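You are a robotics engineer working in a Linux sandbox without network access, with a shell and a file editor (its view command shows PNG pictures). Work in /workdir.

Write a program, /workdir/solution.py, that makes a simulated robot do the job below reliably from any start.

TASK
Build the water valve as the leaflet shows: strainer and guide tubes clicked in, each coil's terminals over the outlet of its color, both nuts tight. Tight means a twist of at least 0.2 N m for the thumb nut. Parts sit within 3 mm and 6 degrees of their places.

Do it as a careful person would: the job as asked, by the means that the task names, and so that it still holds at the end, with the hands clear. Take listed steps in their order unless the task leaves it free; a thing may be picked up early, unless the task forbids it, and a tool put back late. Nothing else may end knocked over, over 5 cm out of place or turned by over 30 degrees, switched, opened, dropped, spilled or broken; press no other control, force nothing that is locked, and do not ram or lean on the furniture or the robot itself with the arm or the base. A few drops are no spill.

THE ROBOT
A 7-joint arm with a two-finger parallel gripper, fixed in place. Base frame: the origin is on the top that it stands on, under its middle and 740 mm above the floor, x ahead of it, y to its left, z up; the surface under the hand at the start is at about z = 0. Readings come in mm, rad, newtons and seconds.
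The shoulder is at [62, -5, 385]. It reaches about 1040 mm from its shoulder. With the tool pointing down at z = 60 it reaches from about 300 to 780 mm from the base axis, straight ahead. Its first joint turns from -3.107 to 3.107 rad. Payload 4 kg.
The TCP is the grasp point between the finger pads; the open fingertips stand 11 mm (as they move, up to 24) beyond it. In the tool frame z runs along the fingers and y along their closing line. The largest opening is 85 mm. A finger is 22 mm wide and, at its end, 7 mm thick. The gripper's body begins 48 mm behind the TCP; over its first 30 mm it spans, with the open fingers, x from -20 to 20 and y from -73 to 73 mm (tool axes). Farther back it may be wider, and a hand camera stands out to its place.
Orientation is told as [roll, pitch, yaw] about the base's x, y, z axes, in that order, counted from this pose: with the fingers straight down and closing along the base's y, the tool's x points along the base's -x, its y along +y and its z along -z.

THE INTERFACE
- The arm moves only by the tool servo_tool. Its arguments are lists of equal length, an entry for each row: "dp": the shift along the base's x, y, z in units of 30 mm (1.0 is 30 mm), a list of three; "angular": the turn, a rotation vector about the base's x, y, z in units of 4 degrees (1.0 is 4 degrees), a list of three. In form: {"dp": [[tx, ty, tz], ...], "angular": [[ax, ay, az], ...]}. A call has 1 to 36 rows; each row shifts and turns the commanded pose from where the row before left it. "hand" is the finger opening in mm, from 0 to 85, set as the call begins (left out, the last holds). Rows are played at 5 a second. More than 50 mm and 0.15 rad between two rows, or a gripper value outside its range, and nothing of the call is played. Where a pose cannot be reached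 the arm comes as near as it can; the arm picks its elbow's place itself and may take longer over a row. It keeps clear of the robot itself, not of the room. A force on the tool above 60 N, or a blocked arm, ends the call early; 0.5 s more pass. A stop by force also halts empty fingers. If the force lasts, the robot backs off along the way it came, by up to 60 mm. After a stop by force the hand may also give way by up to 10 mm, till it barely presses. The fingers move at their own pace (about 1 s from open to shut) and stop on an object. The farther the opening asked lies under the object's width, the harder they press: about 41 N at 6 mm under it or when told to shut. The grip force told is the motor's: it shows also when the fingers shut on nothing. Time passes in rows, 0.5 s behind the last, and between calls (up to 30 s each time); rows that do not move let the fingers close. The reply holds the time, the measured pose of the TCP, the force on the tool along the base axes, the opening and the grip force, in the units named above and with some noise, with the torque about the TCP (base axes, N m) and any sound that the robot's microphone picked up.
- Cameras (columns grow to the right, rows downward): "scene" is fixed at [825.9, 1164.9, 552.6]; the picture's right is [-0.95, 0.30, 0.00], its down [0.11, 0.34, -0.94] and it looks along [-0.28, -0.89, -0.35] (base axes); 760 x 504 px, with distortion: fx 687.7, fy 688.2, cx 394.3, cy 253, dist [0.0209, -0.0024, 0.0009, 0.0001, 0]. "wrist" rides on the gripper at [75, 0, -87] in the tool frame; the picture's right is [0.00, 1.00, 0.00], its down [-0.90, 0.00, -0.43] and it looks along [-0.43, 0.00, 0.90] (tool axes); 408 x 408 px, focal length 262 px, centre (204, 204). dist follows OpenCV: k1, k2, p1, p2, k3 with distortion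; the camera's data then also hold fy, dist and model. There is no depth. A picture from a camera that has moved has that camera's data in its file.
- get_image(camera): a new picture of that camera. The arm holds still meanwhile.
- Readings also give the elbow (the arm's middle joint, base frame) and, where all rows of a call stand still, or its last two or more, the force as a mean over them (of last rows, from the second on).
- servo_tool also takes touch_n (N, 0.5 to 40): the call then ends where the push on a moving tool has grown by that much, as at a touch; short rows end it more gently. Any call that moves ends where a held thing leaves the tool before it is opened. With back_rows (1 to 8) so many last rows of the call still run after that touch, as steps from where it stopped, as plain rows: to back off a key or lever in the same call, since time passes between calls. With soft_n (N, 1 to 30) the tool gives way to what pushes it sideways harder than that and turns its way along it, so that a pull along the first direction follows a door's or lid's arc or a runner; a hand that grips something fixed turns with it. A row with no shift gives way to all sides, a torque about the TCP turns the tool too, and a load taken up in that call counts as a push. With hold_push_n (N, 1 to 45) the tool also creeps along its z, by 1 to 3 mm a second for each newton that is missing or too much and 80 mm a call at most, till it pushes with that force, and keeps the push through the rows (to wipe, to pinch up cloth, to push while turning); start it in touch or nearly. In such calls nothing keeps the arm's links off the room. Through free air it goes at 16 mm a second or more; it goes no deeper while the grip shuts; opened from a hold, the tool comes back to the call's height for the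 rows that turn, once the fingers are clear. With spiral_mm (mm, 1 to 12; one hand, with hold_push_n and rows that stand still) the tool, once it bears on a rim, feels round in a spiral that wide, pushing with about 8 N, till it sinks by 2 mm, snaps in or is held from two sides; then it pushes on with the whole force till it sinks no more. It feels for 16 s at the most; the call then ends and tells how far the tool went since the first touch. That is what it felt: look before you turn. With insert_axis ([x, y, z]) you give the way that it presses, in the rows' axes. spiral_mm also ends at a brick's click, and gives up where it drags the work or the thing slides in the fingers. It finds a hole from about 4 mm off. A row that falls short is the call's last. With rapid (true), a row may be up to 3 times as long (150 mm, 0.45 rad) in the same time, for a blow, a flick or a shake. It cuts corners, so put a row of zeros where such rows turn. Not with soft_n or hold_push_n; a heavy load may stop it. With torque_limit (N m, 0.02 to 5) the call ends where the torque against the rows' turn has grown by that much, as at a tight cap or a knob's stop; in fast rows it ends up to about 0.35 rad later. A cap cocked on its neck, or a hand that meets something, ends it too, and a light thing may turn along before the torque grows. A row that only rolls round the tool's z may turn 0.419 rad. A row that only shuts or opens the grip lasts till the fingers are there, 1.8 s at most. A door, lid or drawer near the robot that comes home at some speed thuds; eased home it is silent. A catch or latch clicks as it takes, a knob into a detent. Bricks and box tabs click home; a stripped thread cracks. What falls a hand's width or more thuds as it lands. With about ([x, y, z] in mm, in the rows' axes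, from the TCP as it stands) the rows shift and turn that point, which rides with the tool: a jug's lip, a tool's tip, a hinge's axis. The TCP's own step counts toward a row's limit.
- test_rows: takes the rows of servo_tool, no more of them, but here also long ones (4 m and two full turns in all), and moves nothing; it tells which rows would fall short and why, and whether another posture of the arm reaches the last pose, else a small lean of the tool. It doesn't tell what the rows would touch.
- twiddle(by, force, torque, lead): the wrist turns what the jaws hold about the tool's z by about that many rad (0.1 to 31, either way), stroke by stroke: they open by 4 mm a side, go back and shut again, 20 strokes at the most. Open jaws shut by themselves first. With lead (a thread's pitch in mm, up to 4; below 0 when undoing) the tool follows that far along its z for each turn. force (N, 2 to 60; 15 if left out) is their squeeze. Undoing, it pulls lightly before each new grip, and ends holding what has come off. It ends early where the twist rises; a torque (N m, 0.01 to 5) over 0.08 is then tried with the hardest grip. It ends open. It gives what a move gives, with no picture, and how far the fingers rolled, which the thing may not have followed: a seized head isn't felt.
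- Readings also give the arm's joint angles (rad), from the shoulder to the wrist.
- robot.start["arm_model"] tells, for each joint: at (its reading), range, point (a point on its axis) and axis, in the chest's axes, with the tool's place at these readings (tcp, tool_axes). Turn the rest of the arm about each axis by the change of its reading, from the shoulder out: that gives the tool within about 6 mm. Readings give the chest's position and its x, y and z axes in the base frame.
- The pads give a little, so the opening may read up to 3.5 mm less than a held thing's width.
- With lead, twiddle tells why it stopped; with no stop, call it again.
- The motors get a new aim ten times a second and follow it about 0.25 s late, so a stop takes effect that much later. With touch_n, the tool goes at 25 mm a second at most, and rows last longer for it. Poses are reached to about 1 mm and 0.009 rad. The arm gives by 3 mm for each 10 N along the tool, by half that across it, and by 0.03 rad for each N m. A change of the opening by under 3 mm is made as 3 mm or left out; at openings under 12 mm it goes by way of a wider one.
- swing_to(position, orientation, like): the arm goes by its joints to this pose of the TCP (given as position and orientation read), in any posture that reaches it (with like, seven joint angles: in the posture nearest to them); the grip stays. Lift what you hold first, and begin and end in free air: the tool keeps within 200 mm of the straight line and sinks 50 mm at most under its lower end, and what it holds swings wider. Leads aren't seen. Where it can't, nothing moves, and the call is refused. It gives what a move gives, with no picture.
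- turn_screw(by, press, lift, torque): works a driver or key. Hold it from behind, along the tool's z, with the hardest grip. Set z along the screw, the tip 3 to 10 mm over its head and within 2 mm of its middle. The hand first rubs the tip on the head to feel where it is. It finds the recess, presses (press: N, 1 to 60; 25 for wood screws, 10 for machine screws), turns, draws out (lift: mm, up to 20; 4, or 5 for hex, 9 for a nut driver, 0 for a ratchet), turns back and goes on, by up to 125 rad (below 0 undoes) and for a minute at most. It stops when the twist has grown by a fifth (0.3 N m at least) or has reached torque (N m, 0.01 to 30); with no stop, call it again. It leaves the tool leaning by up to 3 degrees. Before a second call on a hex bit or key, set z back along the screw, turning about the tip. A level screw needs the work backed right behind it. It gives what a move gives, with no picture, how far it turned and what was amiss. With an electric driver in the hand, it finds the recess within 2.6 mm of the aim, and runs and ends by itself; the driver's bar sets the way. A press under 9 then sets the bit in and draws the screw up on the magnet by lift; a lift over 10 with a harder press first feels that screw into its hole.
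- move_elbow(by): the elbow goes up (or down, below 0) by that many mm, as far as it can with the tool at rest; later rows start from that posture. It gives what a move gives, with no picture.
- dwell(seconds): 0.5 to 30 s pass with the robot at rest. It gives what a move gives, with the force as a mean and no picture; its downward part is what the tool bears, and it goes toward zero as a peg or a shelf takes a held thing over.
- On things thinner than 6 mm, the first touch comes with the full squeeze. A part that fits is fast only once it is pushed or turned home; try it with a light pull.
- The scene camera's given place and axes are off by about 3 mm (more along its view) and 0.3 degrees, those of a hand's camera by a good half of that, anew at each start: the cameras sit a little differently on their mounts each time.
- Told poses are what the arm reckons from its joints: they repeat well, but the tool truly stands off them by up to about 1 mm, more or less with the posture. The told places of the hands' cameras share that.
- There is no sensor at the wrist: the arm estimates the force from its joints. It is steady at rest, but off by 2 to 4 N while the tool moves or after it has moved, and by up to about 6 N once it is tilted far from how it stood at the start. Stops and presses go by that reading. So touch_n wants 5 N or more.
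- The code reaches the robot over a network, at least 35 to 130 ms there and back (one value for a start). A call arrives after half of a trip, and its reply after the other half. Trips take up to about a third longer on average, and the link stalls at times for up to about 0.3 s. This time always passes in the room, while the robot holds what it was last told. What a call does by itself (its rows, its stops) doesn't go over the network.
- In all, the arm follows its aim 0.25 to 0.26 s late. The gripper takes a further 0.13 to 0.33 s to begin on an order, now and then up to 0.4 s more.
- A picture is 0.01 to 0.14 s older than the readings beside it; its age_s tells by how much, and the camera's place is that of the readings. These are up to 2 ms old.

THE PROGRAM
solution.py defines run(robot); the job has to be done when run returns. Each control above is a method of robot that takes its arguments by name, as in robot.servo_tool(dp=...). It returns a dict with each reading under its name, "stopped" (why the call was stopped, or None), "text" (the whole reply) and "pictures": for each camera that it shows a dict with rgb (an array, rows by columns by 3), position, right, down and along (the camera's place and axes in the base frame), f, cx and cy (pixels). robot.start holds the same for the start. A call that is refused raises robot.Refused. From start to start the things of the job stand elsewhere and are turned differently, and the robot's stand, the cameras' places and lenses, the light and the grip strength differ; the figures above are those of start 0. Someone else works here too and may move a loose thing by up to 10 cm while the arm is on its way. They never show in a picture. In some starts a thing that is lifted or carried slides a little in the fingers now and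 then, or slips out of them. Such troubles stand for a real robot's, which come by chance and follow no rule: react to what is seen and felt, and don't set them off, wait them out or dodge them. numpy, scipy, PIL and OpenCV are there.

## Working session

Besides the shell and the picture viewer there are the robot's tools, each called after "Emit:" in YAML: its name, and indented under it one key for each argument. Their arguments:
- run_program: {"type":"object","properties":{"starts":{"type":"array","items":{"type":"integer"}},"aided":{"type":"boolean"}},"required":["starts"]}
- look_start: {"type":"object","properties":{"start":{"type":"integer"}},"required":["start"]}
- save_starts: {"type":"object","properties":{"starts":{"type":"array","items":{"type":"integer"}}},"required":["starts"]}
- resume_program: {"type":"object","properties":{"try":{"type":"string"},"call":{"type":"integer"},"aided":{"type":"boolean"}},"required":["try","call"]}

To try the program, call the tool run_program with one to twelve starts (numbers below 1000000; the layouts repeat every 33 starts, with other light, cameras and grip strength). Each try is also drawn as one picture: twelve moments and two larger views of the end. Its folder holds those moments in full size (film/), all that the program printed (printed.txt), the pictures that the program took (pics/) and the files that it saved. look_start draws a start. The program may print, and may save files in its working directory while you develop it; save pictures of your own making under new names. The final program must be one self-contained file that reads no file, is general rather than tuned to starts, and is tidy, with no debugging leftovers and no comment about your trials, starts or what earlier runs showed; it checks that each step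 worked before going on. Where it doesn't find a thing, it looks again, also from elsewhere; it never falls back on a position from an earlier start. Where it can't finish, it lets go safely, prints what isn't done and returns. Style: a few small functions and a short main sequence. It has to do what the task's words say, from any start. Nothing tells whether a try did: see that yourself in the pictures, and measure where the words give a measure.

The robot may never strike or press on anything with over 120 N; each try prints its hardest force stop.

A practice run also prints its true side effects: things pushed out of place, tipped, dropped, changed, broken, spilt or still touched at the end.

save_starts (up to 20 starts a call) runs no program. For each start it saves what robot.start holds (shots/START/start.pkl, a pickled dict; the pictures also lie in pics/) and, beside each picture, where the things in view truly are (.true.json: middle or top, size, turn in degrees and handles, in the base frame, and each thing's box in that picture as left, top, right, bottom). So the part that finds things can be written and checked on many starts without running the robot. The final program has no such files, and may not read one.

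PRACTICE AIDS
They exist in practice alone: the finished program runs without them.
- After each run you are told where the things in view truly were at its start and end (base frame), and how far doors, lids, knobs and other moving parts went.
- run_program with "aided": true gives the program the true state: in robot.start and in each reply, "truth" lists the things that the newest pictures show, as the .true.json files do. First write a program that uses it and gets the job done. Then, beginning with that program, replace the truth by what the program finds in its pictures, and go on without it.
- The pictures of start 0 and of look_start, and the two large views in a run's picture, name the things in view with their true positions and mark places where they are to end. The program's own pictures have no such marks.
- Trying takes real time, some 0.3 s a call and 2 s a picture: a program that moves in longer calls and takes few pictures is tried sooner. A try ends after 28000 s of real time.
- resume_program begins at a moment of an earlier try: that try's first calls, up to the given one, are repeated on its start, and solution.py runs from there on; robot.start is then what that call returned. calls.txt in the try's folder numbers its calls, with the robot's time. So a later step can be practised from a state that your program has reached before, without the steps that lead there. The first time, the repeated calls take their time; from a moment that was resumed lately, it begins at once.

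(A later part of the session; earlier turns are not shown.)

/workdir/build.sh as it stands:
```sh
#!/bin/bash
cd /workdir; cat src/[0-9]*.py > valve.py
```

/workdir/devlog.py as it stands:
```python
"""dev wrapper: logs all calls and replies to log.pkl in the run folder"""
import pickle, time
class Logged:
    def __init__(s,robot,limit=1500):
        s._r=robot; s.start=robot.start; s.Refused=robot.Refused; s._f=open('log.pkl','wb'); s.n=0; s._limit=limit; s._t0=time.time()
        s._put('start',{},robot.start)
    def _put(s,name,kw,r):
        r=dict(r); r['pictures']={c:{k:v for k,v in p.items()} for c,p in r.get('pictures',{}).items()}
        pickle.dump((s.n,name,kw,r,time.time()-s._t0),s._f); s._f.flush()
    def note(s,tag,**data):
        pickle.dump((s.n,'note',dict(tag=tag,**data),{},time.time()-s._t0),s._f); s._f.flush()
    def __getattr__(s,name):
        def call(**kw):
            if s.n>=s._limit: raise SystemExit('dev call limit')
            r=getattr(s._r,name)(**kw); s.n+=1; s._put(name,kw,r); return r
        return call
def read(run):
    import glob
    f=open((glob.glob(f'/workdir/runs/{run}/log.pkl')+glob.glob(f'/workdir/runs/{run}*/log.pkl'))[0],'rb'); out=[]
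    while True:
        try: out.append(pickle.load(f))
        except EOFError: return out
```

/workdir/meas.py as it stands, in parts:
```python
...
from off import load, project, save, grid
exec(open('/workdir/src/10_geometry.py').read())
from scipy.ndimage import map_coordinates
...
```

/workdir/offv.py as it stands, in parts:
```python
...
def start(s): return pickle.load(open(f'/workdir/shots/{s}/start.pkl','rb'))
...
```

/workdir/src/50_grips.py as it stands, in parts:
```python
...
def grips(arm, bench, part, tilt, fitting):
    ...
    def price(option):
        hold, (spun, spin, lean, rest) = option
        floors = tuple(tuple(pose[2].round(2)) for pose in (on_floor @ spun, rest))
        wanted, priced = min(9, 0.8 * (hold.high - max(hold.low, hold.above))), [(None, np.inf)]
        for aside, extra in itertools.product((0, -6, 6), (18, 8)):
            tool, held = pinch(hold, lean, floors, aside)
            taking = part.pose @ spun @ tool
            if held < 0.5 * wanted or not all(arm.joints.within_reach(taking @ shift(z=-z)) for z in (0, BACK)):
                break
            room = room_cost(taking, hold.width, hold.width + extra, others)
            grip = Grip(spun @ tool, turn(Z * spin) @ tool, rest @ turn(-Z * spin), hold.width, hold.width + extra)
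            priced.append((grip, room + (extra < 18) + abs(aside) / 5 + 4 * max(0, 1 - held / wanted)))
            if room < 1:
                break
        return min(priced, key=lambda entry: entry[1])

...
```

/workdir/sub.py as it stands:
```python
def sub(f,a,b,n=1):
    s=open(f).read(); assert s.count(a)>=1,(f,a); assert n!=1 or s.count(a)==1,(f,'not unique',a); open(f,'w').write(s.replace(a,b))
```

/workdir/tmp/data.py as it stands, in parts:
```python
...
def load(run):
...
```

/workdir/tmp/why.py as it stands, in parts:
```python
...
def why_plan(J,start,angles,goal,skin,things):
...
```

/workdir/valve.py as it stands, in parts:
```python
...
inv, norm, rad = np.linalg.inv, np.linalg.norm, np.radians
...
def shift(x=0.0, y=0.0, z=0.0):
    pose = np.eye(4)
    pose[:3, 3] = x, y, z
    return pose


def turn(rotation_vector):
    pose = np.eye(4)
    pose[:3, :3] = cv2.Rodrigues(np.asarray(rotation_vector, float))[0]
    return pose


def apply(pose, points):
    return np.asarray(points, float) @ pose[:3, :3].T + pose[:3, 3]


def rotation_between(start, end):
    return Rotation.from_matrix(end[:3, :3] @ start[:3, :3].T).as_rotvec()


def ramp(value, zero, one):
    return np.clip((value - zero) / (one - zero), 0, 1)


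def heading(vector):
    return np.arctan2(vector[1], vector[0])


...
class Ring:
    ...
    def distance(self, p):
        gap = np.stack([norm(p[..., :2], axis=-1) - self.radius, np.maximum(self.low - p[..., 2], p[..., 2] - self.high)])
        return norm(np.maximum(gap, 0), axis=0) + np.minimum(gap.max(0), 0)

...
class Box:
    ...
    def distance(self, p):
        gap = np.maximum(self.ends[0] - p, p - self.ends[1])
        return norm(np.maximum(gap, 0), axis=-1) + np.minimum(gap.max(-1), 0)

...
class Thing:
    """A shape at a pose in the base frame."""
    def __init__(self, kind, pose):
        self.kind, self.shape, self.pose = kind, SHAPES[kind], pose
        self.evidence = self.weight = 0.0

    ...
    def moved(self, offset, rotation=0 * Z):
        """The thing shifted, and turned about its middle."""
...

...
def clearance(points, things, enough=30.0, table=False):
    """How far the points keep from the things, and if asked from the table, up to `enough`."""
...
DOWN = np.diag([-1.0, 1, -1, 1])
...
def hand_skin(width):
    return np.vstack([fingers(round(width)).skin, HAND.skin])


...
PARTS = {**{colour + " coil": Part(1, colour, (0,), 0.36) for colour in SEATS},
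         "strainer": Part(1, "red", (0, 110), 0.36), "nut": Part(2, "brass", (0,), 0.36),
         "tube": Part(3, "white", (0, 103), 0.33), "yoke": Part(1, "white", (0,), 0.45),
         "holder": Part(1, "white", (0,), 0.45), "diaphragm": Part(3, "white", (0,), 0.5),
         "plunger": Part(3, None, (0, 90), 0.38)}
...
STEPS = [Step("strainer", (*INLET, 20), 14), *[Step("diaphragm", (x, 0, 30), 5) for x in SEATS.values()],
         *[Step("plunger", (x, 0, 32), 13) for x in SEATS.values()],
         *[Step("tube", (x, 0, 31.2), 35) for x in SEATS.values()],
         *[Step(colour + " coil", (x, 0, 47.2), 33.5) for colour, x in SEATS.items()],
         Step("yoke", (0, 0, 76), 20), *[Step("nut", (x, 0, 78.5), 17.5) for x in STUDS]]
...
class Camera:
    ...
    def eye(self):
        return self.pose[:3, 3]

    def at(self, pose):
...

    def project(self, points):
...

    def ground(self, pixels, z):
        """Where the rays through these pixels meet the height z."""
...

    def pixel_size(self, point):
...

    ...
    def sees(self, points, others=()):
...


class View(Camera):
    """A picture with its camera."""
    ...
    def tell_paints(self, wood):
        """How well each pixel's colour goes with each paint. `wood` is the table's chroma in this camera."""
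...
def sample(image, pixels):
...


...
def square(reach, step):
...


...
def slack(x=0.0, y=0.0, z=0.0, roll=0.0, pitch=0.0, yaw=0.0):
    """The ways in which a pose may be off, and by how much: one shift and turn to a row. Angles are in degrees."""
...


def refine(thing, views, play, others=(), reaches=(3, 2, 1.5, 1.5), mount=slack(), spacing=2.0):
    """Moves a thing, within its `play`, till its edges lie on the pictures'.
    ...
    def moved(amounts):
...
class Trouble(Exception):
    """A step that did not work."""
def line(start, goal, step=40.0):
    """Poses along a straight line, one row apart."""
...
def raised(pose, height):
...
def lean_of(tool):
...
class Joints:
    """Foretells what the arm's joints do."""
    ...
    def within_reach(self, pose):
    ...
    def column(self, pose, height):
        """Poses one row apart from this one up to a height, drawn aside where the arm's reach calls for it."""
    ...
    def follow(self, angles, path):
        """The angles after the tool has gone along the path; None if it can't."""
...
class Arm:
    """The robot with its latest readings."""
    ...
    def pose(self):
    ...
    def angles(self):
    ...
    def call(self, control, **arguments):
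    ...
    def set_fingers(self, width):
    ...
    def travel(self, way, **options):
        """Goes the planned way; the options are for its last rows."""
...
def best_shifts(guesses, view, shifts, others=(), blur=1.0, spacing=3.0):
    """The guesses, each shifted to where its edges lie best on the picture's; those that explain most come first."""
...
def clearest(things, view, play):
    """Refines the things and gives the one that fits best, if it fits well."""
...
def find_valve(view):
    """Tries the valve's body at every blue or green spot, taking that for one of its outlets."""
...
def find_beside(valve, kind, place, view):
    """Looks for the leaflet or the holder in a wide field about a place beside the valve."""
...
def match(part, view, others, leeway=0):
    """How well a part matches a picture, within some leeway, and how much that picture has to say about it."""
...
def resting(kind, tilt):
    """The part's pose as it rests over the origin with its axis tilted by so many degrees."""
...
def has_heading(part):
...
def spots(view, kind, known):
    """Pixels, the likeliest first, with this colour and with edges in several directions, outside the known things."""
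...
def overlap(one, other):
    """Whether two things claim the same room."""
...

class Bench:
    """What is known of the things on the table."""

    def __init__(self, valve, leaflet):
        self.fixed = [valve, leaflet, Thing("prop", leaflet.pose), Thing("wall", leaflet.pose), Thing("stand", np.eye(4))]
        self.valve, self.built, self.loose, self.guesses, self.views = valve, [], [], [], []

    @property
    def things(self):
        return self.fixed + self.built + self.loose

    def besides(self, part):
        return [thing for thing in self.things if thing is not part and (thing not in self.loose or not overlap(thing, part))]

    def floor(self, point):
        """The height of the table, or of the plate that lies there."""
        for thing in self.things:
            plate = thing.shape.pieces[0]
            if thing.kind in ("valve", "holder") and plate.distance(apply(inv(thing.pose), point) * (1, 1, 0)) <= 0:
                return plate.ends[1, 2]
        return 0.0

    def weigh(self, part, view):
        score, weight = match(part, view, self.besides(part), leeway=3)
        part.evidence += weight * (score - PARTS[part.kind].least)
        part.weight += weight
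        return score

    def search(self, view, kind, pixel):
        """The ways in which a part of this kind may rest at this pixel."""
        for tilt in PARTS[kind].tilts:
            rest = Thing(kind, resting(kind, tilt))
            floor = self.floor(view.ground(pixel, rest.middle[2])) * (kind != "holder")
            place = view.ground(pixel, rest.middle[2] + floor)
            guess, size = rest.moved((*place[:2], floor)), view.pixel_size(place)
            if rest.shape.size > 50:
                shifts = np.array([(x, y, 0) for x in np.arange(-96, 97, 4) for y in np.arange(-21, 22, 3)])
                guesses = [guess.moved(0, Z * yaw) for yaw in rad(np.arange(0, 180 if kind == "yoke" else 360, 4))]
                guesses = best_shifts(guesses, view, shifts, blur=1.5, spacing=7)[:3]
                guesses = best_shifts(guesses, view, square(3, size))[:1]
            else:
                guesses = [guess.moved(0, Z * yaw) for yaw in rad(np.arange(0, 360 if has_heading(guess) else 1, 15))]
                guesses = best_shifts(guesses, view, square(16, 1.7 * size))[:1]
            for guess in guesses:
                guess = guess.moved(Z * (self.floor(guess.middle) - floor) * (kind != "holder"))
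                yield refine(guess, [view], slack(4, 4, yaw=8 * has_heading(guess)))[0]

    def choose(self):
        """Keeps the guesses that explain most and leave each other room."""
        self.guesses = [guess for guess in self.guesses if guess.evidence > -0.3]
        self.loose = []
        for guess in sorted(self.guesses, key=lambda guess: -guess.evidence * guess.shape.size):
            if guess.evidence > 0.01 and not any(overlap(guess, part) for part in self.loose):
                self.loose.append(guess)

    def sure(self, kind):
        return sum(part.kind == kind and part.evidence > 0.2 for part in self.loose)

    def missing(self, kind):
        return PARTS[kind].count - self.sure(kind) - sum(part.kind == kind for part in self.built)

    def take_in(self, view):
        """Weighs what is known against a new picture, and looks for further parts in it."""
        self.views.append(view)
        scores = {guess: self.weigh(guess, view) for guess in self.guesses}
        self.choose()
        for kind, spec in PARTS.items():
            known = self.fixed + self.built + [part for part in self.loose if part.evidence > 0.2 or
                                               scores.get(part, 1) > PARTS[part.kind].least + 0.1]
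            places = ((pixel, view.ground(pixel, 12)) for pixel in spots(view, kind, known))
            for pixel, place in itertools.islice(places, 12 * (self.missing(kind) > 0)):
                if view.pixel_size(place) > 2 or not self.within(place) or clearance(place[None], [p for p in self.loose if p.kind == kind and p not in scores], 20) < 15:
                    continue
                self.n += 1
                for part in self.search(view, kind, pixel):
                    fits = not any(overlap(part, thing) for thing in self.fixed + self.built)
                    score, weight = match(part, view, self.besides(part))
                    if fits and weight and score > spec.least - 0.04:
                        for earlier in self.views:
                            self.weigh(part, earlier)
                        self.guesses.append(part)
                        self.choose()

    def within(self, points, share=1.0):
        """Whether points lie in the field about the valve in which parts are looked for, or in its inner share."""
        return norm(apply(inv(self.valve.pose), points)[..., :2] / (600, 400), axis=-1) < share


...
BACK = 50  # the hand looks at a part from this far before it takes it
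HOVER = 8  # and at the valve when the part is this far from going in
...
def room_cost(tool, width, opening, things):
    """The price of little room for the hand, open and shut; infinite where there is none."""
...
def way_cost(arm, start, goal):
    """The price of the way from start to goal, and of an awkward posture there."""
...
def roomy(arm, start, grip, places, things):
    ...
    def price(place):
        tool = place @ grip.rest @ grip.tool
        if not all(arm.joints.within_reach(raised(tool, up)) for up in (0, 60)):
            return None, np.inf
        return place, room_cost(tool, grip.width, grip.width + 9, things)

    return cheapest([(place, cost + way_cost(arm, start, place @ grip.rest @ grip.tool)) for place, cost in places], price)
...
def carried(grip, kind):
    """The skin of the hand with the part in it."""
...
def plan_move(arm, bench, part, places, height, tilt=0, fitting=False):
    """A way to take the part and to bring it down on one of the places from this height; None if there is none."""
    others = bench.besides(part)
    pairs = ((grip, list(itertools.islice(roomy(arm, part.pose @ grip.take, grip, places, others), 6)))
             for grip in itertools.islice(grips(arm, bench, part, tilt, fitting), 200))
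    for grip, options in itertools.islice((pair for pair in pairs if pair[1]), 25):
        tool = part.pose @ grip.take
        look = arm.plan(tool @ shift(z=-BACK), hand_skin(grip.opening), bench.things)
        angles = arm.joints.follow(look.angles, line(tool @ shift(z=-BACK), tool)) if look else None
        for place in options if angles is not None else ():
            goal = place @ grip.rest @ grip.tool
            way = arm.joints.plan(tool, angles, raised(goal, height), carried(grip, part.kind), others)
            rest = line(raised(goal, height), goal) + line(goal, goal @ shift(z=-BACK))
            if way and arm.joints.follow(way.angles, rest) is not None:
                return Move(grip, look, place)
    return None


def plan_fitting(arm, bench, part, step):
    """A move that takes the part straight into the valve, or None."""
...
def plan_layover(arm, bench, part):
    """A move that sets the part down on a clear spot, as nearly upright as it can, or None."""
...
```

```bash
cd /workdir && python3 - <<'E'
from sub import sub
f='src/50_grips.py'
sub(f,'''        return place, room_cost(tool, grip.width, grip.width + 9, things)
''','''        cost = room_cost(tool, grip.width, grip.width + 9, things)
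        return place, cost if cost == np.inf else cost + room_cost(tool @ shift(z=-BACK), grip.width, grip.width + 9, things)
''')
sub(f,'''            rest = line(raised(goal, height), goal) + line(goal, goal @ shift(z=-BACK))
            if way and arm.joints.follow(way.angles, rest) is not None:
''','''            leave = [goal, *line(goal, goal @ shift(z=-BACK), 20), *arm.joints.column(goal @ shift(z=-BACK), 220)]
            if (way and arm.joints.follow(way.angles, leave) is not None
                    and all(clearance(apply(pose, hand_skin(grip.width + 9)), others) > 1 for pose in leave)):
''')
f='src/40_find.py'
s=open(f).read(); a=s.index('class Bench')
open(f,'w').write(s[:a]+'''class Bench:
    """What is known of the things on the table."""

    def __init__(self, valve, leaflet):
        self.fixed = [valve, leaflet, Thing("prop", leaflet.pose), Thing("wall", leaflet.pose), Thing("stand", np.eye(4))]
        self.valve, self.built, self.loose, self.guesses, self.views = valve, [], [], [], []
        cells = apply(valve.pose, square(600, 40)) * (1, 1, 0) + Z * 15
        self.cells = np.array([cell for cell in cells[self.within(cells, 0.92)] if clearance(cell[None], self.fixed[1:]) > 10])
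        self.seen = np.zeros(len(self.cells))
        self.wood = None

    @property
    def things(self):
        return self.fixed + self.built + self.loose

    def within(self, points, share=1.0):
        """Whether points lie in the field about the valve in which parts are looked for, or in its inner share."""
        return norm(apply(inv(self.valve.pose), points)[..., :2] / (600, 410), axis=-1) < share

    def besides(self, part):
        return [thing for thing in self.things if thing is not part and (thing not in self.loose or not overlap(thing, part))]

    def floor(self, point):
        """The height of the table, or of the plate that lies there."""
        for thing in self.things:
            plate = thing.shape.pieces[0]
            if thing.kind in ("valve", "holder") and plate.distance(apply(inv(thing.pose), point) * (1, 1, 0)) <= 0:
                return plate.ends[1, 2]
        return 0.0

    def coverage(self, camera):
        """How well a camera shows each cell of the field."""
        return camera.sees(self.cells, self.fixed) * ramp(norm(self.cells - camera.eye, axis=1), 540, 370)

    def weigh(self, part, view):
        score, weight = match(part, view, self.besides(part), leeway=3)
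        part.evidence = min(part.evidence + weight * (score - PARTS[part.kind].least), 0.6)
        return score

    def search(self, view, kind, pixel):
        """The ways in which a part of this kind may rest at this pixel."""
        for tilt in PARTS[kind].tilts:
            rest = Thing(kind, resting(kind, tilt))
            floor = self.floor(view.ground(pixel, rest.middle[2])) * (kind != "holder")
            place = view.ground(pixel, rest.middle[2] + floor)
            guess, size = rest.moved((*place[:2], floor)), view.pixel_size(place)
            if rest.shape.size > 50:
                shifts = np.array([(x, y, 0) for x in np.arange(-96, 97, 4) for y in np.arange(-21, 22, 3)])
                guesses = [guess.moved(0, Z * yaw) for yaw in rad(np.arange(0, 180 if kind == "yoke" else 360, 4))]
                guesses = best_shifts(guesses, view, shifts, blur=1.5, spacing=7)[:3]
                guesses = best_shifts(guesses, view, square(3, size))[:1]
            else:
                guesses = [guess.moved(0, Z * yaw) for yaw in rad(np.arange(0, 360 if has_heading(guess) else 1, 15))]
                guesses = best_shifts(guesses, view, square(16, max(1.7 * size, 1.5)))[:1]
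            for guess in guesses:
                guess = guess.moved(Z * (self.floor(guess.middle) - floor) * (kind != "holder"))
                yield refine(guess, [view], slack(4, 4, yaw=8 * has_heading(guess)))[0]

    def choose(self):
        """Keeps the guesses that explain most and leave each other room."""
        self.guesses = [guess for guess in self.guesses if guess.evidence > -0.3]
        self.loose = []
        for guess in sorted(self.guesses, key=lambda guess: -guess.evidence * guess.shape.size):
            if guess.evidence > 0.01 and not any(overlap(guess, part) for part in self.loose):
                self.loose.append(guess)

    def missing(self, kind, evidence=0.2):
        return (PARTS[kind].count - sum(part.kind == kind for part in self.built)
                - sum(part.kind == kind and part.evidence > evidence for part in self.loose))

    def take_in(self, view):
        """Weighs what is known against a new picture, and looks for further parts in it."""
        view.tell_paints(self.wood)
        self.views = self.views[-12:] + [view]
        self.seen += self.coverage(view)
        scores = {guess: self.weigh(guess, view) for guess in self.guesses}
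        self.choose()
        for kind, spec in PARTS.items():
            known = self.fixed + self.built + [part for part in self.loose if part.evidence > 0.2 or
                                               scores.get(part, 1) > PARTS[part.kind].least + 0.1]
            for pixel in itertools.islice(spots(view, kind, known), 12 * (self.missing(kind) > 0)):
                place, fresh = view.ground(pixel, 12), [p for p in self.loose if p.kind == kind and p not in scores]
                if view.pixel_size(place) < 2 and self.within(place) and clearance(place[None], fresh, 20) > 15:
                    for part in self.search(view, kind, pixel):
                        self.consider(part, view)

    def consider(self, part, view):
        score, weight = match(part, view, self.besides(part))
        if weight and score > PARTS[part.kind].least - 0.04 and not any(overlap(part, t) for t in self.fixed + self.built):
            for earlier in self.views:
                self.weigh(part, earlier)
            self.guesses.append(part)
            self.choose()

    def forget(self, part, reach=0.0):
        """Drops a part that has left its place, and what was seen of the table within reach of it."""
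        self.guesses = [guess for guess in self.guesses if guess is not part and not overlap(guess, part)]
        self.seen[norm(self.cells - part.middle, axis=1) < reach] = 0
        self.views = []
        self.choose()

    def add(self, part):
        part.evidence = 0.3
        self.guesses.append(part)
        self.choose()
''')
sub('src/10_geometry.py','self.evidence = self.weight = 0.0','self.evidence = 0.0')
E
cat > src/60_survey.py <<'E'


# ---------------------------------------------------------------- looking round

def overhead(arm, point, height, spin):
    """The tool straight down at a height over a point, spun from where the last joint is at its middle."""
    return shift(*point[:2], height) @ turn(Z * (heading(point - arm.joints.shoulder) + spin + np.pi)) @ DOWN


def set_up(arm):
    """Finds the valve and the leaflet, and learns from the valve how the hand's camera truly sits."""
    scene = View(arm.robot.start["pictures"]["scene"])
    valve = find_valve(scene)
    leaflet = valve and find_beside(valve, "leaflet", (0, 195), scene)
    if not leaflet:
        raise Trouble("the valve and its leaflet were not found")
    things, views, fits = Bench(valve, leaflet).things, [], []
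    away = valve.middle - arm.joints.shoulder
    over = arm.joints.shoulder + away * max(1, 280 / norm(away[:2]))
    for spin in np.array([2, 0, -2]) * np.sign(arm.angles[6]):
        way = arm.plan(overhead(arm, over, 150, spin), hand_skin(85), things)
        if way:
            arm.travel(way)
            views.append(arm.view())
            guesses = [valve.moved(0, Z * yaw) for yaw in rad([-2, 0, 2])]
            fits.append(clearest(best_shifts(guesses, views[-1], square(16, 1.5))[:2], views[-1], slack(5, 5, yaw=3)))
    fits = [fit for fit in fits if fit]
    if not fits:
        raise Trouble("the hand's camera does not show the valve")
    middle = fits[0].moved(np.mean([fit.middle for fit in fits], axis=0) - fits[0].middle)
    close, arm.offset = refine(middle, views, slack(10, 10, yaw=3), reaches=(5, 3, 2, 1.5, 1.5, 1.5),
                               mount=slack(2, 2, 2, 0.3, 0.3, 0.3))
    bench = Bench(close, Thing("leaflet", close.pose @ inv(valve.pose) @ leaflet.pose))
    views = [view.at(view.pose @ arm.offset) for view in views]
    floor = bench.cells * (1, 1, 0)
    bench.wood = np.median(np.vstack([sample(view.chroma, view.project(floor[bench.coverage(view) > 0.5])) for view in views]), 0)
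    for view in views:
        bench.take_in(view)
    return bench


def survey(arm, bench, done, height=230):
    """Takes pictures of the field, where least of it has been seen, till `done` or nothing is left to see."""
    poses = [overhead(arm, point, height, spin) for point in bench.cells[::5] for spin in np.arange(-2.5, 2.6, 1)]
    poses = [pose for pose in poses if arm.joints.within_reach(pose)
             and clearance(apply(pose, hand_skin(85)[::5]), bench.fixed) > 25]
    view = arm.view()
    bench.take_in(view)
    gains = np.array([bench.coverage(view.at(pose @ inv(arm.pose) @ view.pose)) for pose in poses])
    for _ in range(16):
        gain = gains @ 0.2 ** bench.seen
        if done(gain.max()):
            return
        best = np.argsort(-gain / [1 + way_cost(arm, arm.pose, pose) for pose in poses])[:12]
        arm.travel(next(filter(None, (arm.plan(poses[i], hand_skin(85), bench.things) for i in best)), None), hand=85.0)
        bench.take_in(arm.view())


def all_found(bench, gain):
    return gain < 3 or gain < 14 and all(bench.missing(kind, 0.06) <= 0 for kind in PARTS)


def candidates(bench, kind):
    """The loose parts of a kind: the clearly seen ones first, and of those the nearest to the valve."""
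    return sorted((part for part in bench.loose if part.kind == kind),
                  key=lambda part: (-min(part.evidence, 0.1), norm(part.middle - bench.valve.middle)))


def relocate(part, view, others):
    """The part as a close picture shows it, or None where it is not at its place."""
    yaws = range(0, 360, 10) if "coil" in part.kind else range(-12, 13, 4) if has_heading(part) else (0,)
    guesses = best_shifts([part.moved(0, Z * yaw) for yaw in rad(yaws)], view, square(9, 1), others)[:2]
    play = slack(2, 2, 2, 4, 4, 4) if part.tilt > 0.3 else slack(2, 2, 0.3, yaw=4 * has_heading(part))
    fits = [refine(guess, [view], play, others)[0] for guess in guesses]
    score, found = max(((match(fit, view, others)[0], fit) for fit in fits), key=lambda pair: pair[0], default=(0, None))
    return found if score > PARTS[part.kind].least - 0.05 else None
E
cat > src/70_work.py <<'E'


# ---------------------------------------------------------------- handling parts

def approach(arm, bench, part, move):
    """Goes to the part and looks at it closely. True if it lies as the move was planned for."""
    arm.travel(move.way, hand=move.grip.opening)
    view = arm.view()
    view.tell_paints(bench.wood)
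    found = relocate(part, view, bench.besides(part))
    bench.forget(part, 0 if found else 160)
    if not found:
        print(f"the {part.kind} is not where it was seen")
        bench.take_in(view)
        return False
    same = norm(found.middle - part.middle) < 6 and norm(rotation_between(part.pose, found.pose)) < 0.25
    part.pose = found.pose
    bench.add(part)
    bench.take_in(view)
    return same and room_cost(part.pose @ move.grip.take, move.grip.width, move.grip.opening, bench.besides(part)) < np.inf


def take(arm, bench, part, grip):
    """Closes the fingers on the part. Returns the grip as it came out."""
    goal = part.pose @ grip.take
    arm.move(goal @ shift(z=12 - BACK))
    if arm.move(goal, touch_n=8):
        arm.move(raised(arm.pose, 1.5))
    arm.set_fingers(max(grip.width - 6, 0))
    bench.forget(part)
    if not -4 < arm.width - grip.width < 1.5:
        raise Trouble(f"the fingers did not close on the {part.kind}")
    off = inv(goal) @ arm.pose
    return grip._replace(tool=grip.tool @ shift(off[0, 3], 0, off[2, 3]) @ turn(Y * rotation_between(np.eye(4), off)[1]))


def let_go(arm, grip):
    arm.set_fingers(grip.width + 9)
    arm.move(arm.pose @ shift(z=-BACK))


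def set_down(arm, bench, kind, grip, place):
    goal = place @ grip.rest @ grip.tool
    arm.travel(arm.plan(raised(goal, 15), carried(grip, kind), bench.things))
    arm.move(raised(goal, -3), touch_n=6)
    part = Thing(kind, shift(*(arm.pose @ inv(goal) @ place)[:2, 3] - place[:2, 3]) @ place @ grip.rest)
    let_go(arm, grip)
    bench.add(part)


def sight(arm, bench, kind, grip):
    """The valve and the tool's pose in the held part's frame, as one picture shows them."""
    view, axes = arm.view(), np.kron(np.eye(2), arm.pose[:3, :3].T)
    part = Thing(kind, arm.pose @ inv(grip.tool))
    part = refine(part, [view], slack(0.7, 0.3, 0.3, 0.3, 0.5, 0.5 * has_heading(part)) @ axes, bench.things)[0]
    valve = refine(bench.valve, [view], slack(1.5, 1.5, 1, 0.2, 0.2, 0.3), [part, *bench.built, *bench.loose])[0]
    return valve, inv(part.pose) @ arm.pose


def insert(arm, bench, step, grip, place):
    arm.travel(arm.plan(raised(place @ grip.tool, step.entry + HOVER), carried(grip, step.kind), bench.things))
    valve, tool = sight(arm, bench, step.kind, grip)
    seated = valve.pose @ inv(bench.valve.pose) @ place @ tool
    arm.move(raised(seated, step.entry + 3))
    DEV("aimed", arm, seated)
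    arm.move(raised(seated, -2), touch_n=7)
    DEV("lowered", arm, seated)
    if step.kind in ("strainer", "tube"):
        arm.play([arm.pose] * 4, hold_push_n=45, spiral_mm=2.5, insert_axis=[0, 0, -1])
    elif arm.pose[2, 3] > seated[2, 3] + 2.5:
        arm.play([arm.pose] * 4, hold_push_n=10, spiral_mm=2.5, insert_axis=[0, 0, -1])
    DEV("pressed", arm, seated)
    if step.kind == "nut":
        for _ in range(3):
            arm.call("twiddle", by=31, force=20, torque=0.3, lead=1)
            DEV("twiddled", arm, seated)
            if "rose" in arm.reading["text"] or "tight" in arm.reading["text"]:
                break
    let_go(arm, grip)
    bench.built.append(Thing(step.kind, place))
    arm.view()


def do_step(arm, bench, step):
    for _ in range(8):
        parts = candidates(bench, step.kind)
        if not parts:
            survey(arm, bench, lambda gain: gain < 3 or candidates(bench, step.kind))
            continue
        part = parts[0]
        fitting = plan_fitting(arm, bench, part, step)
        move = fitting or plan_layover(arm, bench, part)
        if not move:
            raise Trouble(f"there is no way to take the {part.kind}")
        if approach(arm, bench, part, move):
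            grip = take(arm, bench, part, move.grip)
            if fitting:
                return insert(arm, bench, step, grip, move.place)
            set_down(arm, bench, part.kind, grip, move.place)
    raise Trouble(f"the {step.kind} could not be fitted")
E
cat > dev.py <<'E'
"""dev harness: logging, checkpoints, resume"""
import sys,time,pickle,os,traceback,glob,types
import valve as M
from valve import *
import devlog
np.set_printoptions(suppress=True,linewidth=200,precision=1)
STD=('time','position','orientation','ft_force','moment','width','finger_force','joint angles','elbow','chest position','chest axes','mean force')
R=None; F=None
def say(*a):
    print('[%d %.0fs]'%(R.n,R.time),*a,file=F,flush=True)
def extra(r): return ' / '.join(l for l in r.get('text','').split('\n') if l.split(':')[0] not in STD)
class Robot(devlog.Logged):
    time=0
    def _put(s,name,kw,r):
        super()._put(name,kw,r); s.time=r.get('time',s.time)
        if R and name!='get_image' and (extra(r) or r.get('stopped')): say('   ',name,{k:v for k,v in kw.items() if k not in('dp','angular','like','position','orientation')},'->',extra(r)[:330])
def DEV(tag,arm,seated=None):
    e=(arm.pose[:3,3]-seated[:3,3]) if seated is not None else ''
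    say(tag,e,np.degrees(rotation_between(seated,arm.pose)) if seated is not None else '','F',arm.reading['ft_force'],'w',arm.width,arm.reading['finger_force'])
M.DEV=DEV
def T(t): return '%s%s t%.0f'%(t.kind,t.middle.round(0),np.degrees(t.tilt)) if t is not None else None
def wrapf(name,after):
    f=getattr(M,name)
    def g(*a,**k):
        t0=time.time(); r=f(*a,**k)
        try: after(r,time.time()-t0,*a,**k)
        except Exception: traceback.print_exc(file=F)
        return r
    setattr(M,name,g)
def state(arm,bench):
    return dict(offset=arm.offset,valve=bench.valve.pose,leaflet=bench.fixed[1].pose,wood=bench.wood,seen=bench.seen,built=[(t.kind,t.pose) for t in bench.built],guesses=[(t.kind,t.pose,t.evidence) for t in bench.guesses])
def restore(S,arm):
    arm.offset=S['offset']; b=Bench(Thing('valve',S['valve']),Thing('leaflet',S['leaflet'])); b.wood=S['wood']; b.seen=S['seen']; b.built=[Thing(*t) for t in S['built']]
    for k,p,e in S['guesses']: t=Thing(k,p); t.evidence=e; b.guesses.append(t)
    b.choose(); return b
def hooks():
    import devhooks; devhooks.install(sys.modules[__name__])
def begin(robot,limit=900):
    global R,F
    F=open('dev.txt','w'); R=Robot(robot,limit); M.print=lambda *a: (say('PRINT',*a),print(*a)); hooks(); return R
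def resumed(robot):
    """the checkpoint that fits this start, if it is a resumed one"""
    st=robot.start
    if st.get('time',0)<1: return None
    for f in sorted(glob.glob('/workdir/runs/*/ck_*.pkl'),reverse=True):
        S=pickle.load(open(f,'rb'))
        if norm(np.array(S['position'])-st['position'])<.8 and abs(S['time']-st['time'])<8 and abs(np.array(S['q'])-st['joint angles']).max()<.01: return S
    raise SystemExit('no checkpoint')
def checkpoint(arm,bench):
    S=state(arm,bench); S.update(position=arm.reading['position'],q=arm.angles,time=arm.reading['time'],model={k:R.start[k] for k in('arm_model','chest position')})
    pickle.dump(S,open('ck_%04d.pkl'%R.n,'wb'))
E
cat > devhooks.py <<'E'
from valve import *
def install(D):
    say,T,R=D.say,D.T,D.R
    def reloc(r,dt,part,view,others):
        R.note('relocate',kind=part.kind,before=part.pose,after=None if r is None else r.pose,cam=view.pose)
        say('relocate',T(part),'->',None if r is None else ((r.middle-part.middle).round(1),np.degrees(rotation_between(part.pose,r.pose)).round(0),'score %.2f'%match(r,view,others)[0]))
    D.wrapf('relocate',reloc)
    def plan(r,dt,arm,bench,part,places,height,tilt=0,fitting=False):
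        g=r and r.grip
        say('plan',T(part),'fit' if fitting else 'tilt%d'%tilt,'%.0fs'%dt,g and 'lean %.0f/%.0f w%.0f/%.0f tcp%s'%(np.degrees(lean_of(part.pose@g.take)),np.degrees(lean_of(g.rest@g.tool)),g.width,g.opening,g.tool[:3,3].round(0)))
    D.wrapf('plan_move',plan)
    def take(r,dt,arm,bench,part,grip): say('took',part.kind,'w',arm.width,'f',arm.reading['finger_force'],'off',(inv(part.pose@grip.take)@arm.pose)[:3,3].round(1))
    D.wrapf('take',take)
    def sight(r,dt,arm,bench,kind,grip):
        valve,tool=r; R.note('sight',kind=kind,valve=valve.pose,tool=tool,tool0=grip.tool,pose=arm.pose,**{'offset':arm.offset})
        d=inv(tool)@grip.tool
        say('sight valve',(valve.pose[:3,3]-bench.valve.pose[:3,3]).round(1),np.degrees(rotation_between(bench.valve.pose,valve.pose)).round(1),'part(tool axes)',(inv(tool)[:3,3]-inv(grip.tool)[:3,3]).round(1),np.degrees(rotation_between(np.eye(4),d)).round(1),'w',arm.width)
    D.wrapf('sight',sight)
E
cat > solution.py <<'E'
import sys; sys.path.insert(0,'/workdir')
import dev as D, valve as M, traceback
from valve import *
def run(robot):
    S=D.resumed(robot); robot=D.begin(robot)
    if S: robot.start={**robot.start,**S['model']}
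    arm=Arm(robot)
    try:
        if S: bench=D.restore(S,arm)
        else:
            bench=M.set_up(arm); D.say('offset',arm.offset[:3,3],np.degrees(rotation_between(np.eye(4),arm.offset)).round(2))
            M.survey(arm,bench,lambda gain:all_found(bench,gain))
            D.say('found',[D.T(t)+' e%.2f'%t.evidence for t in bench.loose])
        for step in STEPS[len(bench.built):]:
            arm.call('dwell',seconds=.5); D.checkpoint(arm,bench); D.say('=== STEP',step.kind,step.place)
            M.do_step(arm,bench,step)
    except Exception:
        traceback.print_exc(); traceback.print_exc(file=D.F)
E
sh build.sh; python3 -c "import dev"
```

```text
(no output)
```

Emit:
run_program:
  starts: [0]

```text
start 0: the program ran to its end; ended at 120 s after 34 calls; force stops 0; side effects: wv strainer is still touched; picture: runs/010_start0/film.png
truly, at the start (base frame, mm): diaphragm middle [486.0, 93.0, 8.0], turned -96.0 degrees; valve plunger middle [392.0, 190.0, 17.0], turned -34.0 degrees; blue coil middle [414.0, -177.0, 14.0], turned 140.0 degrees; diaphragm middle [762.0, 233.0, 8.0], turned 114.0 degrees; valve plunger middle [585.0, 11.0, 17.0], turned -168.0 degrees; green coil middle [262.0, -48.0, 14.0], turned 143.0 degrees; diaphragm middle [342.0, 199.0, 8.0], turned 69.0 degrees; valve plunger middle [593.0, 297.0, 17.0], turned 1.0 degrees; brown coil middle [364.0, -413.0, 14.0], turned -120.0 degrees; coil yoke middle [215.0, -207.0, 7.0], turned 75.0 degrees; guide tube middle [367.0, 119.0, 12.0], turned -122.0 degrees; guide tube middle [734.0, 63.0, 12.0], turned 141.0 degrees; guide tube middle [576.0, 232.0, 12.0], turned -17.0 degrees; thumb nut middle [313.0, -275.0, 9.0], turned -61.0 degrees; thumb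 nut middle [185.0, -359.0, 9.0], turned 85.0 degrees; inlet strainer middle [309.0, 29.0, 14.0], turned -166.0 degrees
truly, at the end (base frame, mm): diaphragm middle [486.0, 93.0, 8.0], turned -96.0 degrees; valve plunger middle [392.0, 190.0, 17.0], turned -34.0 degrees; blue coil middle [414.0, -177.0, 14.0], turned 140.0 degrees; diaphragm middle [762.0, 233.0, 8.0], turned 114.0 degrees; valve plunger middle [585.0, 11.0, 17.0], turned -168.0 degrees; green coil middle [262.0, -48.0, 14.0], turned 143.0 degrees; diaphragm middle [342.0, 199.0, 8.0], turned 69.0 degrees; valve plunger middle [593.0, 297.0, 17.0], turned 1.0 degrees; brown coil middle [364.0, -413.0, 14.0], turned -120.0 degrees; coil yoke middle [215.0, -207.0, 7.0], turned 75.0 degrees; guide tube middle [367.0, 119.0, 12.0], turned -122.0 degrees; guide tube middle [734.0, 63.0, 12.0], turned 141.0 degrees; guide tube middle [576.0, 232.0, 12.0], turned -17.0 degrees; thumb nut middle [313.0, -275.0, 9.0], turned -61.0 degrees; thumb nut middle [185.0, -359.0, 9.0], turned 85.0 degrees; inlet strainer middle [309.0, 30.0, 14.0], turned -166.0 degrees
Traceback (most recent call last):
  File "solution.py", line 16, in run
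    M.do_step(arm,bench,step)
    ~~~~~~~~~^^^^^^^^^^^^^^^^
  File "/workdir/valve.py", line 1260, in do_step
    return insert(arm, bench, step, grip, move.place)
  File "/workdir/valve.py", line 1223, in insert
    arm.travel(arm.plan(raised(place @ grip.tool, step.entry + HOVER), carried(grip, step.kind), bench.things))
    ~~~~~~~~~~^^^^^^^^^^^^^^^^^^^^^^^^^^^^^^^^^^^^^^^^^^^^^^^^^^^^^^^^^^^^^^^^^^^^^^^^^^^^^^^^^^^^^^^^^^^^^^^^^
  File "/workdir/valve.py", line 698, in travel
    raise Trouble("there is no clear way for the hand")
valve.Trouble: there is no clear way for the hand
```

```bash
cd /workdir && cat runs/010_start0/dev.txt | cut -c1-900 | head -30; python3 - <<'E'
import devlog
L=devlog.read('010_start0')
print([(n,name[:5],round(r.get('time',0)),round(t)) for n,name,kw,r,t in L if name!='note'])
E
```

```text
[2 8s]     servo_tool {} -> joints allow a turn about the tool's z of: [6.283, -2.269]
[5 16s]     servo_tool {} -> joints allow a turn about the tool's z of: [4.363, -4.363]
[8 23s]     servo_tool {} -> joints allow a turn about the tool's z of: [2.269, -6.283]
[9 23s] offset [ 0.1  0.6 -1.7] [ 0.   0.1 -0. ]
[12 64s]     servo_tool {'hand': 85.0} -> joints allow a turn about the tool's z of: [2.094, -5.236]
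[15 80s]     servo_tool {'hand': 85.0} -> joints allow a turn about the tool's z of: [3.665, -4.712]
[19 91s]     servo_tool {'hand': 85.0} -> joints allow a turn about the tool's z of: [5.76, -2.793]
[22 97s]     servo_tool {'hand': 85.0} -> joints allow a turn about the tool's z of: [5.061, -1.92]
[26 106s]     servo_tool {'hand': 85.0} -> joints allow a turn about the tool's z of: [4.189, -5.236]
[27 106s] found ['yoke[ 216. -208.    7.] t0 e0.36', 'holder[604. 130.   8.] t0 e0.26', 'blue coil[ 412. -180.   14.] t0 e0.60', 'green coil[260. -51.  14.] t0 e0.60', 'strainer[309.  29.  14.] t0 e0.60', 'diaphragm[486.  93.   8.] t0 e0.60', 'nut[ 184. -361.    9.] t0 e0.51', 'tube[366. 116.  13.] t103 e0.27', 'plunger[593. 296.  17.] t0 e0.39', 'nut[ 312. -277.    9.] t0 e0.44', 'brown coil[ 366. -417.   14.] t0 e0.16', 'plunger[585.  11.  17.] t0 e0.30', 'tube[577. 232.  13.] t103 e0.18', 'plunger[392. 187.  17.] t0 e0.28', 'diaphragm[763. 233.   8.] t0 e0.29', 'diaphragm[342. 199.   8.] t0 e0.25', 'tube[733.  63.  13.] t103 e0.09']
[28 107s] === STEP strainer (0.0, 52.0, 20)
[28 107s] plan strainer[309.  29.  14.] t0 fit 1s lean 0/0 w16/34 tcp[ 0.  0. 43.]
[30 114s]     servo_tool {'hand': 34.4} -> joints allow a turn about the tool's z of: [4.363, -4.712]
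[31 114s] relocate strainer[309.  29.  14.] t0 -> (array([0. , 0.1, 0. ]), array([0., 0., 0.]), 'score 0.76')
[32 116s]     servo_tool {} -> joints allow a turn about the tool's z of: [4.363, -4.538]
[33 118s]     servo_tool {'touch_n': 8} -> joints allow a turn about the tool's z of: [4.189, -4.538]
[34 120s]     servo_tool {'hand': 10.399999999999999} -> joints allow a turn about the tool's z of: [4.189, -4.538]
[34 120s] took strainer w 16.8 f 25.0 off [ 0.5 -0.3 -0. ]
Traceback (most recent call last):
  File "solution.py", line 16, in run
    M.do_step(arm,bench,step)
    ~~~~~~~~~^^^^^^^^^^^^^^^^
  File "/workdir/valve.py", line 1260, in do_step
    return insert(arm, bench, step, grip, move.place)
  File "/workdir/valve.py", line 1223, in insert
    arm.travel(arm.plan(raised(place @ grip.tool, step.entry + HOVER), carried(grip, step.kind), bench.things))
    ~~~~~~~~~~^^^^^^^^^^^^^^^^^^^^^^^^^^^^^^^^^^^^^^^^^^^^^^^^^^^^^^^^^^^^^^^^^^^^^^^^^^^^^^^^^^^^^^^^^^^^^^^^^
  File "/workdir/valve.py", line 698, in travel
    raise Trouble("there is no clear way for the hand")
valve.Trouble: there is no clear way for the hand
[(0, 'start', 0, 0), (1, 'swing', 7, 16), (2, 'servo', 8, 19), (3, 'get_i', 0, 20), (4, 'swing', 15, 32), (5, 'servo', 16, 35), (6, 'get_i', 0, 36), (7, 'swing', 23, 49), (8, 'servo', 23, 52), (9, 'get_i', 0, 53), (10, 'get_i', 0, 124), (11, 'swing', 63, 155), (12, 'servo', 64, 158), (13, 'get_i', 0, 158), (14, 'swing', 79, 197), (15, 'servo', 80, 200), (16, 'get_i', 0, 201), (17, 'swing', 87, 217), (18, 'swing', 91, 224), (19, 'servo', 91, 225), (20, 'get_i', 0, 226), (21, 'swing', 96, 234), (22, 'servo', 97, 237), (23, 'get_i', 0, 238), (24, 'swing', 101, 246), (25, 'swing', 105, 253), (26, 'servo', 106, 255), (27, 'get_i', 0, 256), (28, 'dwell', 107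, 259), (29, 'swing', 112, 268), (30, 'servo', 114, 271), (31, 'get_i', 0, 272), (32, 'servo', 116, 278), (33, 'servo', 118, 282), (34, 'servo', 120, 286)]
```

```bash
cd /workdir && cat > replay.py <<'E'
"""replay a logged run offline from a checkpoint: replay(run, call) -> arm, bench"""
import sys,os,pickle,glob,types
import dev as D, valve as M, devlog
from offv import *
class End(BaseException): pass
class Fake:
    Refused=KeyError
    def __init__(s,L,n):
        s.L={m:(name,kw,r) for m,name,kw,r,t in L if name!='note'}; s.n=n; s.start={**s.L[0][2],**s.L[n][2]}; s.time=0
    def note(s,*a,**k): pass
    def __getattr__(s,name):
        def call(**kw):
            s.n+=1
            if s.n not in s.L or s.L[s.n][0]!=name: raise End(f'{s.n} {name} vs {s.L.get(s.n,[0])[0]}')
            r=s.L[s.n][2]; s.time=r.get('time',s.time); return r
        return call
def replay(run,n=0,quiet=False):
    R=Fake(devlog.read(run),n); D.R=R; D.F=open(os.devnull,'w') if quiet else sys.stdout; 
    if not hasattr(D,'hooked'): D.hooks(); D.hooked=1
    if not n: return R,Arm(R),None
    S=pickle.load(open(f'/workdir/runs/{run}/ck_{n:04d}.pkl','rb')); R.start.update(S['model']); arm=Arm(R); return R,arm,D.restore(S,arm)
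def views(run,ck=None):
    """call number -> (arm pose, width, view) of all wrist pictures"""
    L=devlog.read(run); S=pickle.load(open(sorted(glob.glob(f'/workdir/runs/{run}/ck_*.pkl'))[0],'rb'))
    arm=Arm(types.SimpleNamespace(start={**L[0][3],**S['model']})); arm.offset=S['offset']; out={}
    for n,name,kw,r,t in L:
        if 'position' in r: arm.reading=r
        if 'wrist' in r.get('pictures',{}): v=arm.view(r['pictures']['wrist']); v.tell_paints(S['wood']); v.tool=arm.pose; v.width=arm.width; out[n]=v
    return out
E
sed -i "s/'mean force')/'mean force',\"joints allow a turn about the tool's z of\")/" dev.py
cat > tmp/r.py <<'E'
from replay import *
sys.path.insert(0,'tmp'); from why import why_plan
R,arm,b=replay('010_start0',28)
p=Joints.plan
def plan(J,*a):
    r=p(J,*a)
    if r is None: print(why_plan(J,*a))
    return r
Joints.plan=plan
try: M.do_step(arm,b,STEPS[0])
except Trouble as e: print(e,[D.T(t) for t in b.loose if t.evidence<.2])
E
python3 tmp/r.py
```

```text
[28 0s] plan strainer[309.  29.  14.] t0 fit 1s lean 0/0 w16/34 tcp[ 0.  0. 43.]
[31 114s] relocate strainer[309.  29.  14.] t0 -> (array([0. , 0.1, 0. ]), array([0., 0., 0.]), 'score 0.76')
[34 120s] took strainer w 16.8 f 25.0 off [ 0.5 -0.3 -0. ]
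posture posture posture posture posture posture
there is no clear way for the hand ['brown coil[ 366. -417.   14.] t0', 'tube[577. 232.  13.] t103', 'tube[733.  63.  13.] t103']
```

```bash
cd /workdir && python3 - <<'E'
from sub import sub
sub('src/50_grips.py','rest @ turn(-Z * spin), hold.width','rest @ turn(-Z * spin * bool(tilt)), hold.width')
E
sh build.sh; python3 tmp/r.py | tail -2; timeout 300 python3 tmp/t7b.py 17,9,2,31,0 w
```

```text
[31 114s] relocate strainer[309.  29.  14.] t0 -> (array([0. , 0.1, 0. ]), array([0., 0., 0.]), 'score 0.76')
[34 120s] took strainer w 16.8 f 25.0 off [ 0.5 -0.3 -0. ]
17 31s sw 173s stra R*0/0 S*60/50|plun d0/0(12s)|tube S*36/65|tube S48/55|tube R12/12 S48/55|yoke d10/10
9 25s sw 187s diap d10/10|plun d5/5(6s)|plun d10/10|tube S41/65|tube S36/70|tube S43/60 d10/10|brow d10/10|nut d25/25
2 21s sw 189s plun d20/20|tube S41/65|tube S48/55|tube R*32/32 S33/70|gree d30/30|nut d20/20
31 20s sw 174s tube R2/2 S48/55|tube S38/65|tube S48/55|blue S0/0|gree d20/20
0 19s sw 161s diap d5/5|tube S48/55|tube S48/55|tube R2/2 S48/55|gree d10/10Traceback (most recent call last):
  File "/workdir/tmp/r.py", line 10, in <module>
    try: M.do_step(arm,b,STEPS[0])
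         ~~~~~~~~~^^^^^^^^^^^^^^^^
  File "/workdir/valve.py", line 1260, in do_step
    return insert(arm, bench, step, grip, move.place)
  File "/workdir/valve.py", line 1223, in insert
    arm.travel(arm.plan(raised(place @ grip.tool, step.entry + HOVER), carried(grip, step.kind), bench.things))
    ~~~~~~~~~~^^^^^^^^^^^^^^^^^^^^^^^^^^^^^^^^^^^^^^^^^^^^^^^^^^^^^^^^^^^^^^^^^^^^^^^^^^^^^^^^^^^^^^^^^^^^^^^^^
  File "/workdir/valve.py", line 700, in travel
    self.expect(way.rise[-1], self.play(way.rise))
                              ~~~~~~~~~^^^^^^^^^^
  File "/workdir/valve.py", line 679, in play
    return self.call("servo_tool", dp=[((b[:3, 3] - a[:3, 3]) / 30).tolist() for a, b in steps],
           ~~~~~~~~~^^^^^^^^^^^^^^^^^^^^^^^^^^^^^^^^^^^^^^^^^^^^^^^^^^^^^^^^^^^^^^^^^^^^^^^^^^^^
                     angular=[(rotation_between(a, b) / rad(4)).tolist() for a, b in steps], **options)
                     ^^^^^^^^^^^^^^^^^^^^^^^^^^^^^^^^^^^^^^^^^^^^^^^^^^^^^^^^^^^^^^^^^^^^^^^^^^^^^^^^^^
  File "/workdir/valve.py", line 670, in call
    self.reading = getattr(self.robot, control)(**arguments)
                   ~~~~~~~~~~~~~~~~~~~~~~~~~~~~^^^^^^^^^^^^^
  File "/workdir/replay.py", line 14, in call
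    if s.n not in s.L or s.L[s.n][0]!=name: raise End(f'{s.n} {name} vs {s.L.get(s.n,[0])[0]}')
                                            ^^^^^^^^^^^^^^^^^^^^^^^^^^^^^^^^^^^^^^^^^^^^^^^^^^^
replay.End: 35 servo_tool vs 0
```

Emit:
resume_program:
  try: "010_start0"
  call: 28

```text
start 0: the program ran to its end; ended at 149 s after 25 calls; force stops 0; side effects: wv seal0 is still touched; picture: runs/011_start0/film.png
truly, at the start (base frame, mm): diaphragm middle [486.0, 93.0, 8.0], turned -96.0 degrees; valve plunger middle [392.0, 190.0, 17.0], turned -34.0 degrees; blue coil middle [414.0, -177.0, 14.0], turned 140.0 degrees; diaphragm middle [762.0, 233.0, 8.0], turned 114.0 degrees; valve plunger middle [585.0, 11.0, 17.0], turned -168.0 degrees; green coil middle [262.0, -48.0, 14.0], turned 143.0 degrees; diaphragm middle [342.0, 199.0, 8.0], turned 69.0 degrees; valve plunger middle [593.0, 297.0, 17.0], turned 1.0 degrees; brown coil middle [364.0, -413.0, 14.0], turned -120.0 degrees; coil yoke middle [215.0, -207.0, 7.0], turned 75.0 degrees; guide tube middle [367.0, 119.0, 12.0], turned -122.0 degrees; guide tube middle [734.0, 63.0, 12.0], turned 141.0 degrees; guide tube middle [576.0, 232.0, 12.0], turned -17.0 degrees; thumb nut middle [313.0, -275.0, 9.0], turned -61.0 degrees; thumb nut middle [185.0, -359.0, 9.0], turned 85.0 degrees; inlet strainer middle [309.0, 29.0, 14.0], turned -166.0 degrees
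truly, at the end (base frame, mm): diaphragm middle [486.0, 94.0, 8.0], turned -93.0 degrees; valve plunger middle [392.0, 190.0, 17.0], turned -34.0 degrees; diaphragm middle [762.0, 233.0, 8.0], turned 114.0 degrees; valve plunger middle [585.0, 11.0, 17.0], turned -168.0 degrees; green coil middle [262.0, -48.0, 14.0], turned 143.0 degrees; diaphragm middle [342.0, 199.0, 8.0], turned 69.0 degrees; valve plunger middle [593.0, 297.0, 17.0], turned 1.0 degrees; coil yoke middle [215.0, -207.0, 7.0], turned 75.0 degrees; guide tube middle [367.0, 119.0, 12.0], turned -122.0 degrees; guide tube middle [734.0, 63.0, 12.0], turned 141.0 degrees; guide tube middle [576.0, 232.0, 12.0], turned -17.0 degrees; thumb nut middle [185.0, -359.0, 9.0], turned 85.0 degrees; plunger holder middle [605.0, 131.0, 8.0], turned -135.0 degrees; leaflet middle [586.0, -232.0, 133.0], turned -135.0 degrees
Traceback (most recent call last):
  File "solution.py", line 16, in run
    M.do_step(arm,bench,step)
    ~~~~~~~~~^^^^^^^^^^^^^^^^
  File "/workdir/valve.py", line 1258, in do_step
    grip = take(arm, bench, part, move.grip)
  File "/workdir/dev.py", line 25, in g
    t0=time.time(); r=f(*a,**k)
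                      ~^^^^^^^^
  File "/workdir/valve.py", line 1194, in take
    raise Trouble(f"the fingers did not close on the {part.kind}")
valve.Trouble: the fingers did not close on the diaphragm
```

```bash
cd /workdir && cat runs/011_start0/dev.txt | cut -c1-500 | grep -v '^ \|^Trace'; python3 - <<'E'
import devlog
L=devlog.read('011_start0')
print([(n,name,r['width'],r['finger_force']) for n,name,kw,r,t in L if 'width' in r])
E
```

```text
[1 108s] === STEP strainer (0.0, 52.0, 20)
[1 108s] plan strainer[309.  29.  14.] t0 fit 1s lean 0/0 w16/34 tcp[ 0.  0. 43.]
[4 115s] relocate strainer[309.  29.  14.] t0 -> (array([0. , 0.1, 0. ]), array([0., 0., 0.]), 'score 0.71')
[7 121s] took strainer w 16.8 f 25.1 off [ 0.2 -0.2  0.4]
[11 125s] sight valve [-0.4 -0.2 -0.2] [-0.1 -0.  -0. ] part(tool axes) [-0.   0.1 -0. ] [ 0.  -0.1 -0. ] w 16.8
[12 126s] aimed [ 0.5  0.1 17.2] [-0.3 -0.   0.1] F [0.8, -1.9, -0.3] w 16.8 24.2
[13 128s]     servo_tool {'touch_n': 7} -> stopped in row 1: the force on the tool changed by as much as was asked; the commanded pose now lies on the row's line, as far along as the tool got
[13 128s] lowered [0.5 0.3 4.6] [-0.3 -0.   0.1] F [1.4, -0.9, 1.9] w 16.8 24.8
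[14 136s]     servo_tool {'hold_push_n': 45, 'spiral_mm': 2.5, 'insert_axis': [0, 0, -1]} -> the tool went since the first touch: [0.7, 0.2, -3.7] / heard: snap / stopped in row 4: it sank and bears again, or is held from two sides; the commanded pose is now the measured one
[14 136s] pressed [1.3 0.3 0.8] [-0.3  0.8  0.3] F [0.0, -1.3, 3.1] w 16.8 24.6
[18 140s] === STEP diaphragm (-46.0, 0, 30)
[18 140s] plan diaphragm[486.  93.   8.] t0 fit 1s lean 0/0 w16/34 tcp[ 0.  0. 32.]
[22 144s] relocate diaphragm[486.  93.   8.] t0 -> (array([-0.8,  0.2, -0. ]), array([0., 0., 0.]), 'score 0.94')
valve.Trouble: the fingers did not close on the diaphragm
[(0, 'start', 85.1, 0.1), (1, 'dwell', 85.1, 0.1), (2, 'swing_to', 85.1, 0.0), (3, 'servo_tool', 34.7, 0.1), (5, 'servo_tool', 34.7, 0.0), (6, 'servo_tool', 34.7, 0.0), (7, 'servo_tool', 16.8, 25.1), (8, 'servo_tool', 16.8, 25.1), (9, 'swing_to', 16.8, 25.1), (10, 'servo_tool', 16.8, 24.6), (12, 'servo_tool', 16.8, 24.2), (13, 'servo_tool', 16.8, 24.8), (14, 'servo_tool', 16.8, 24.6), (15, 'servo_tool', 26.0, 0.0), (16, 'servo_tool', 26.0, 0.0), (18, 'dwell', 26.0, 0.0), (19, 'servo_tool', 26.0, 0.0), (20, 'swing_to', 26.0, 0.1), (21, 'servo_tool', 33.9, 0.0), (23, 'servo_tool', 33.9, 0.1), (24, 'servo_tool', 33.9, 0.0), (25, 'servo_tool', 9.5, 6.8)]
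```

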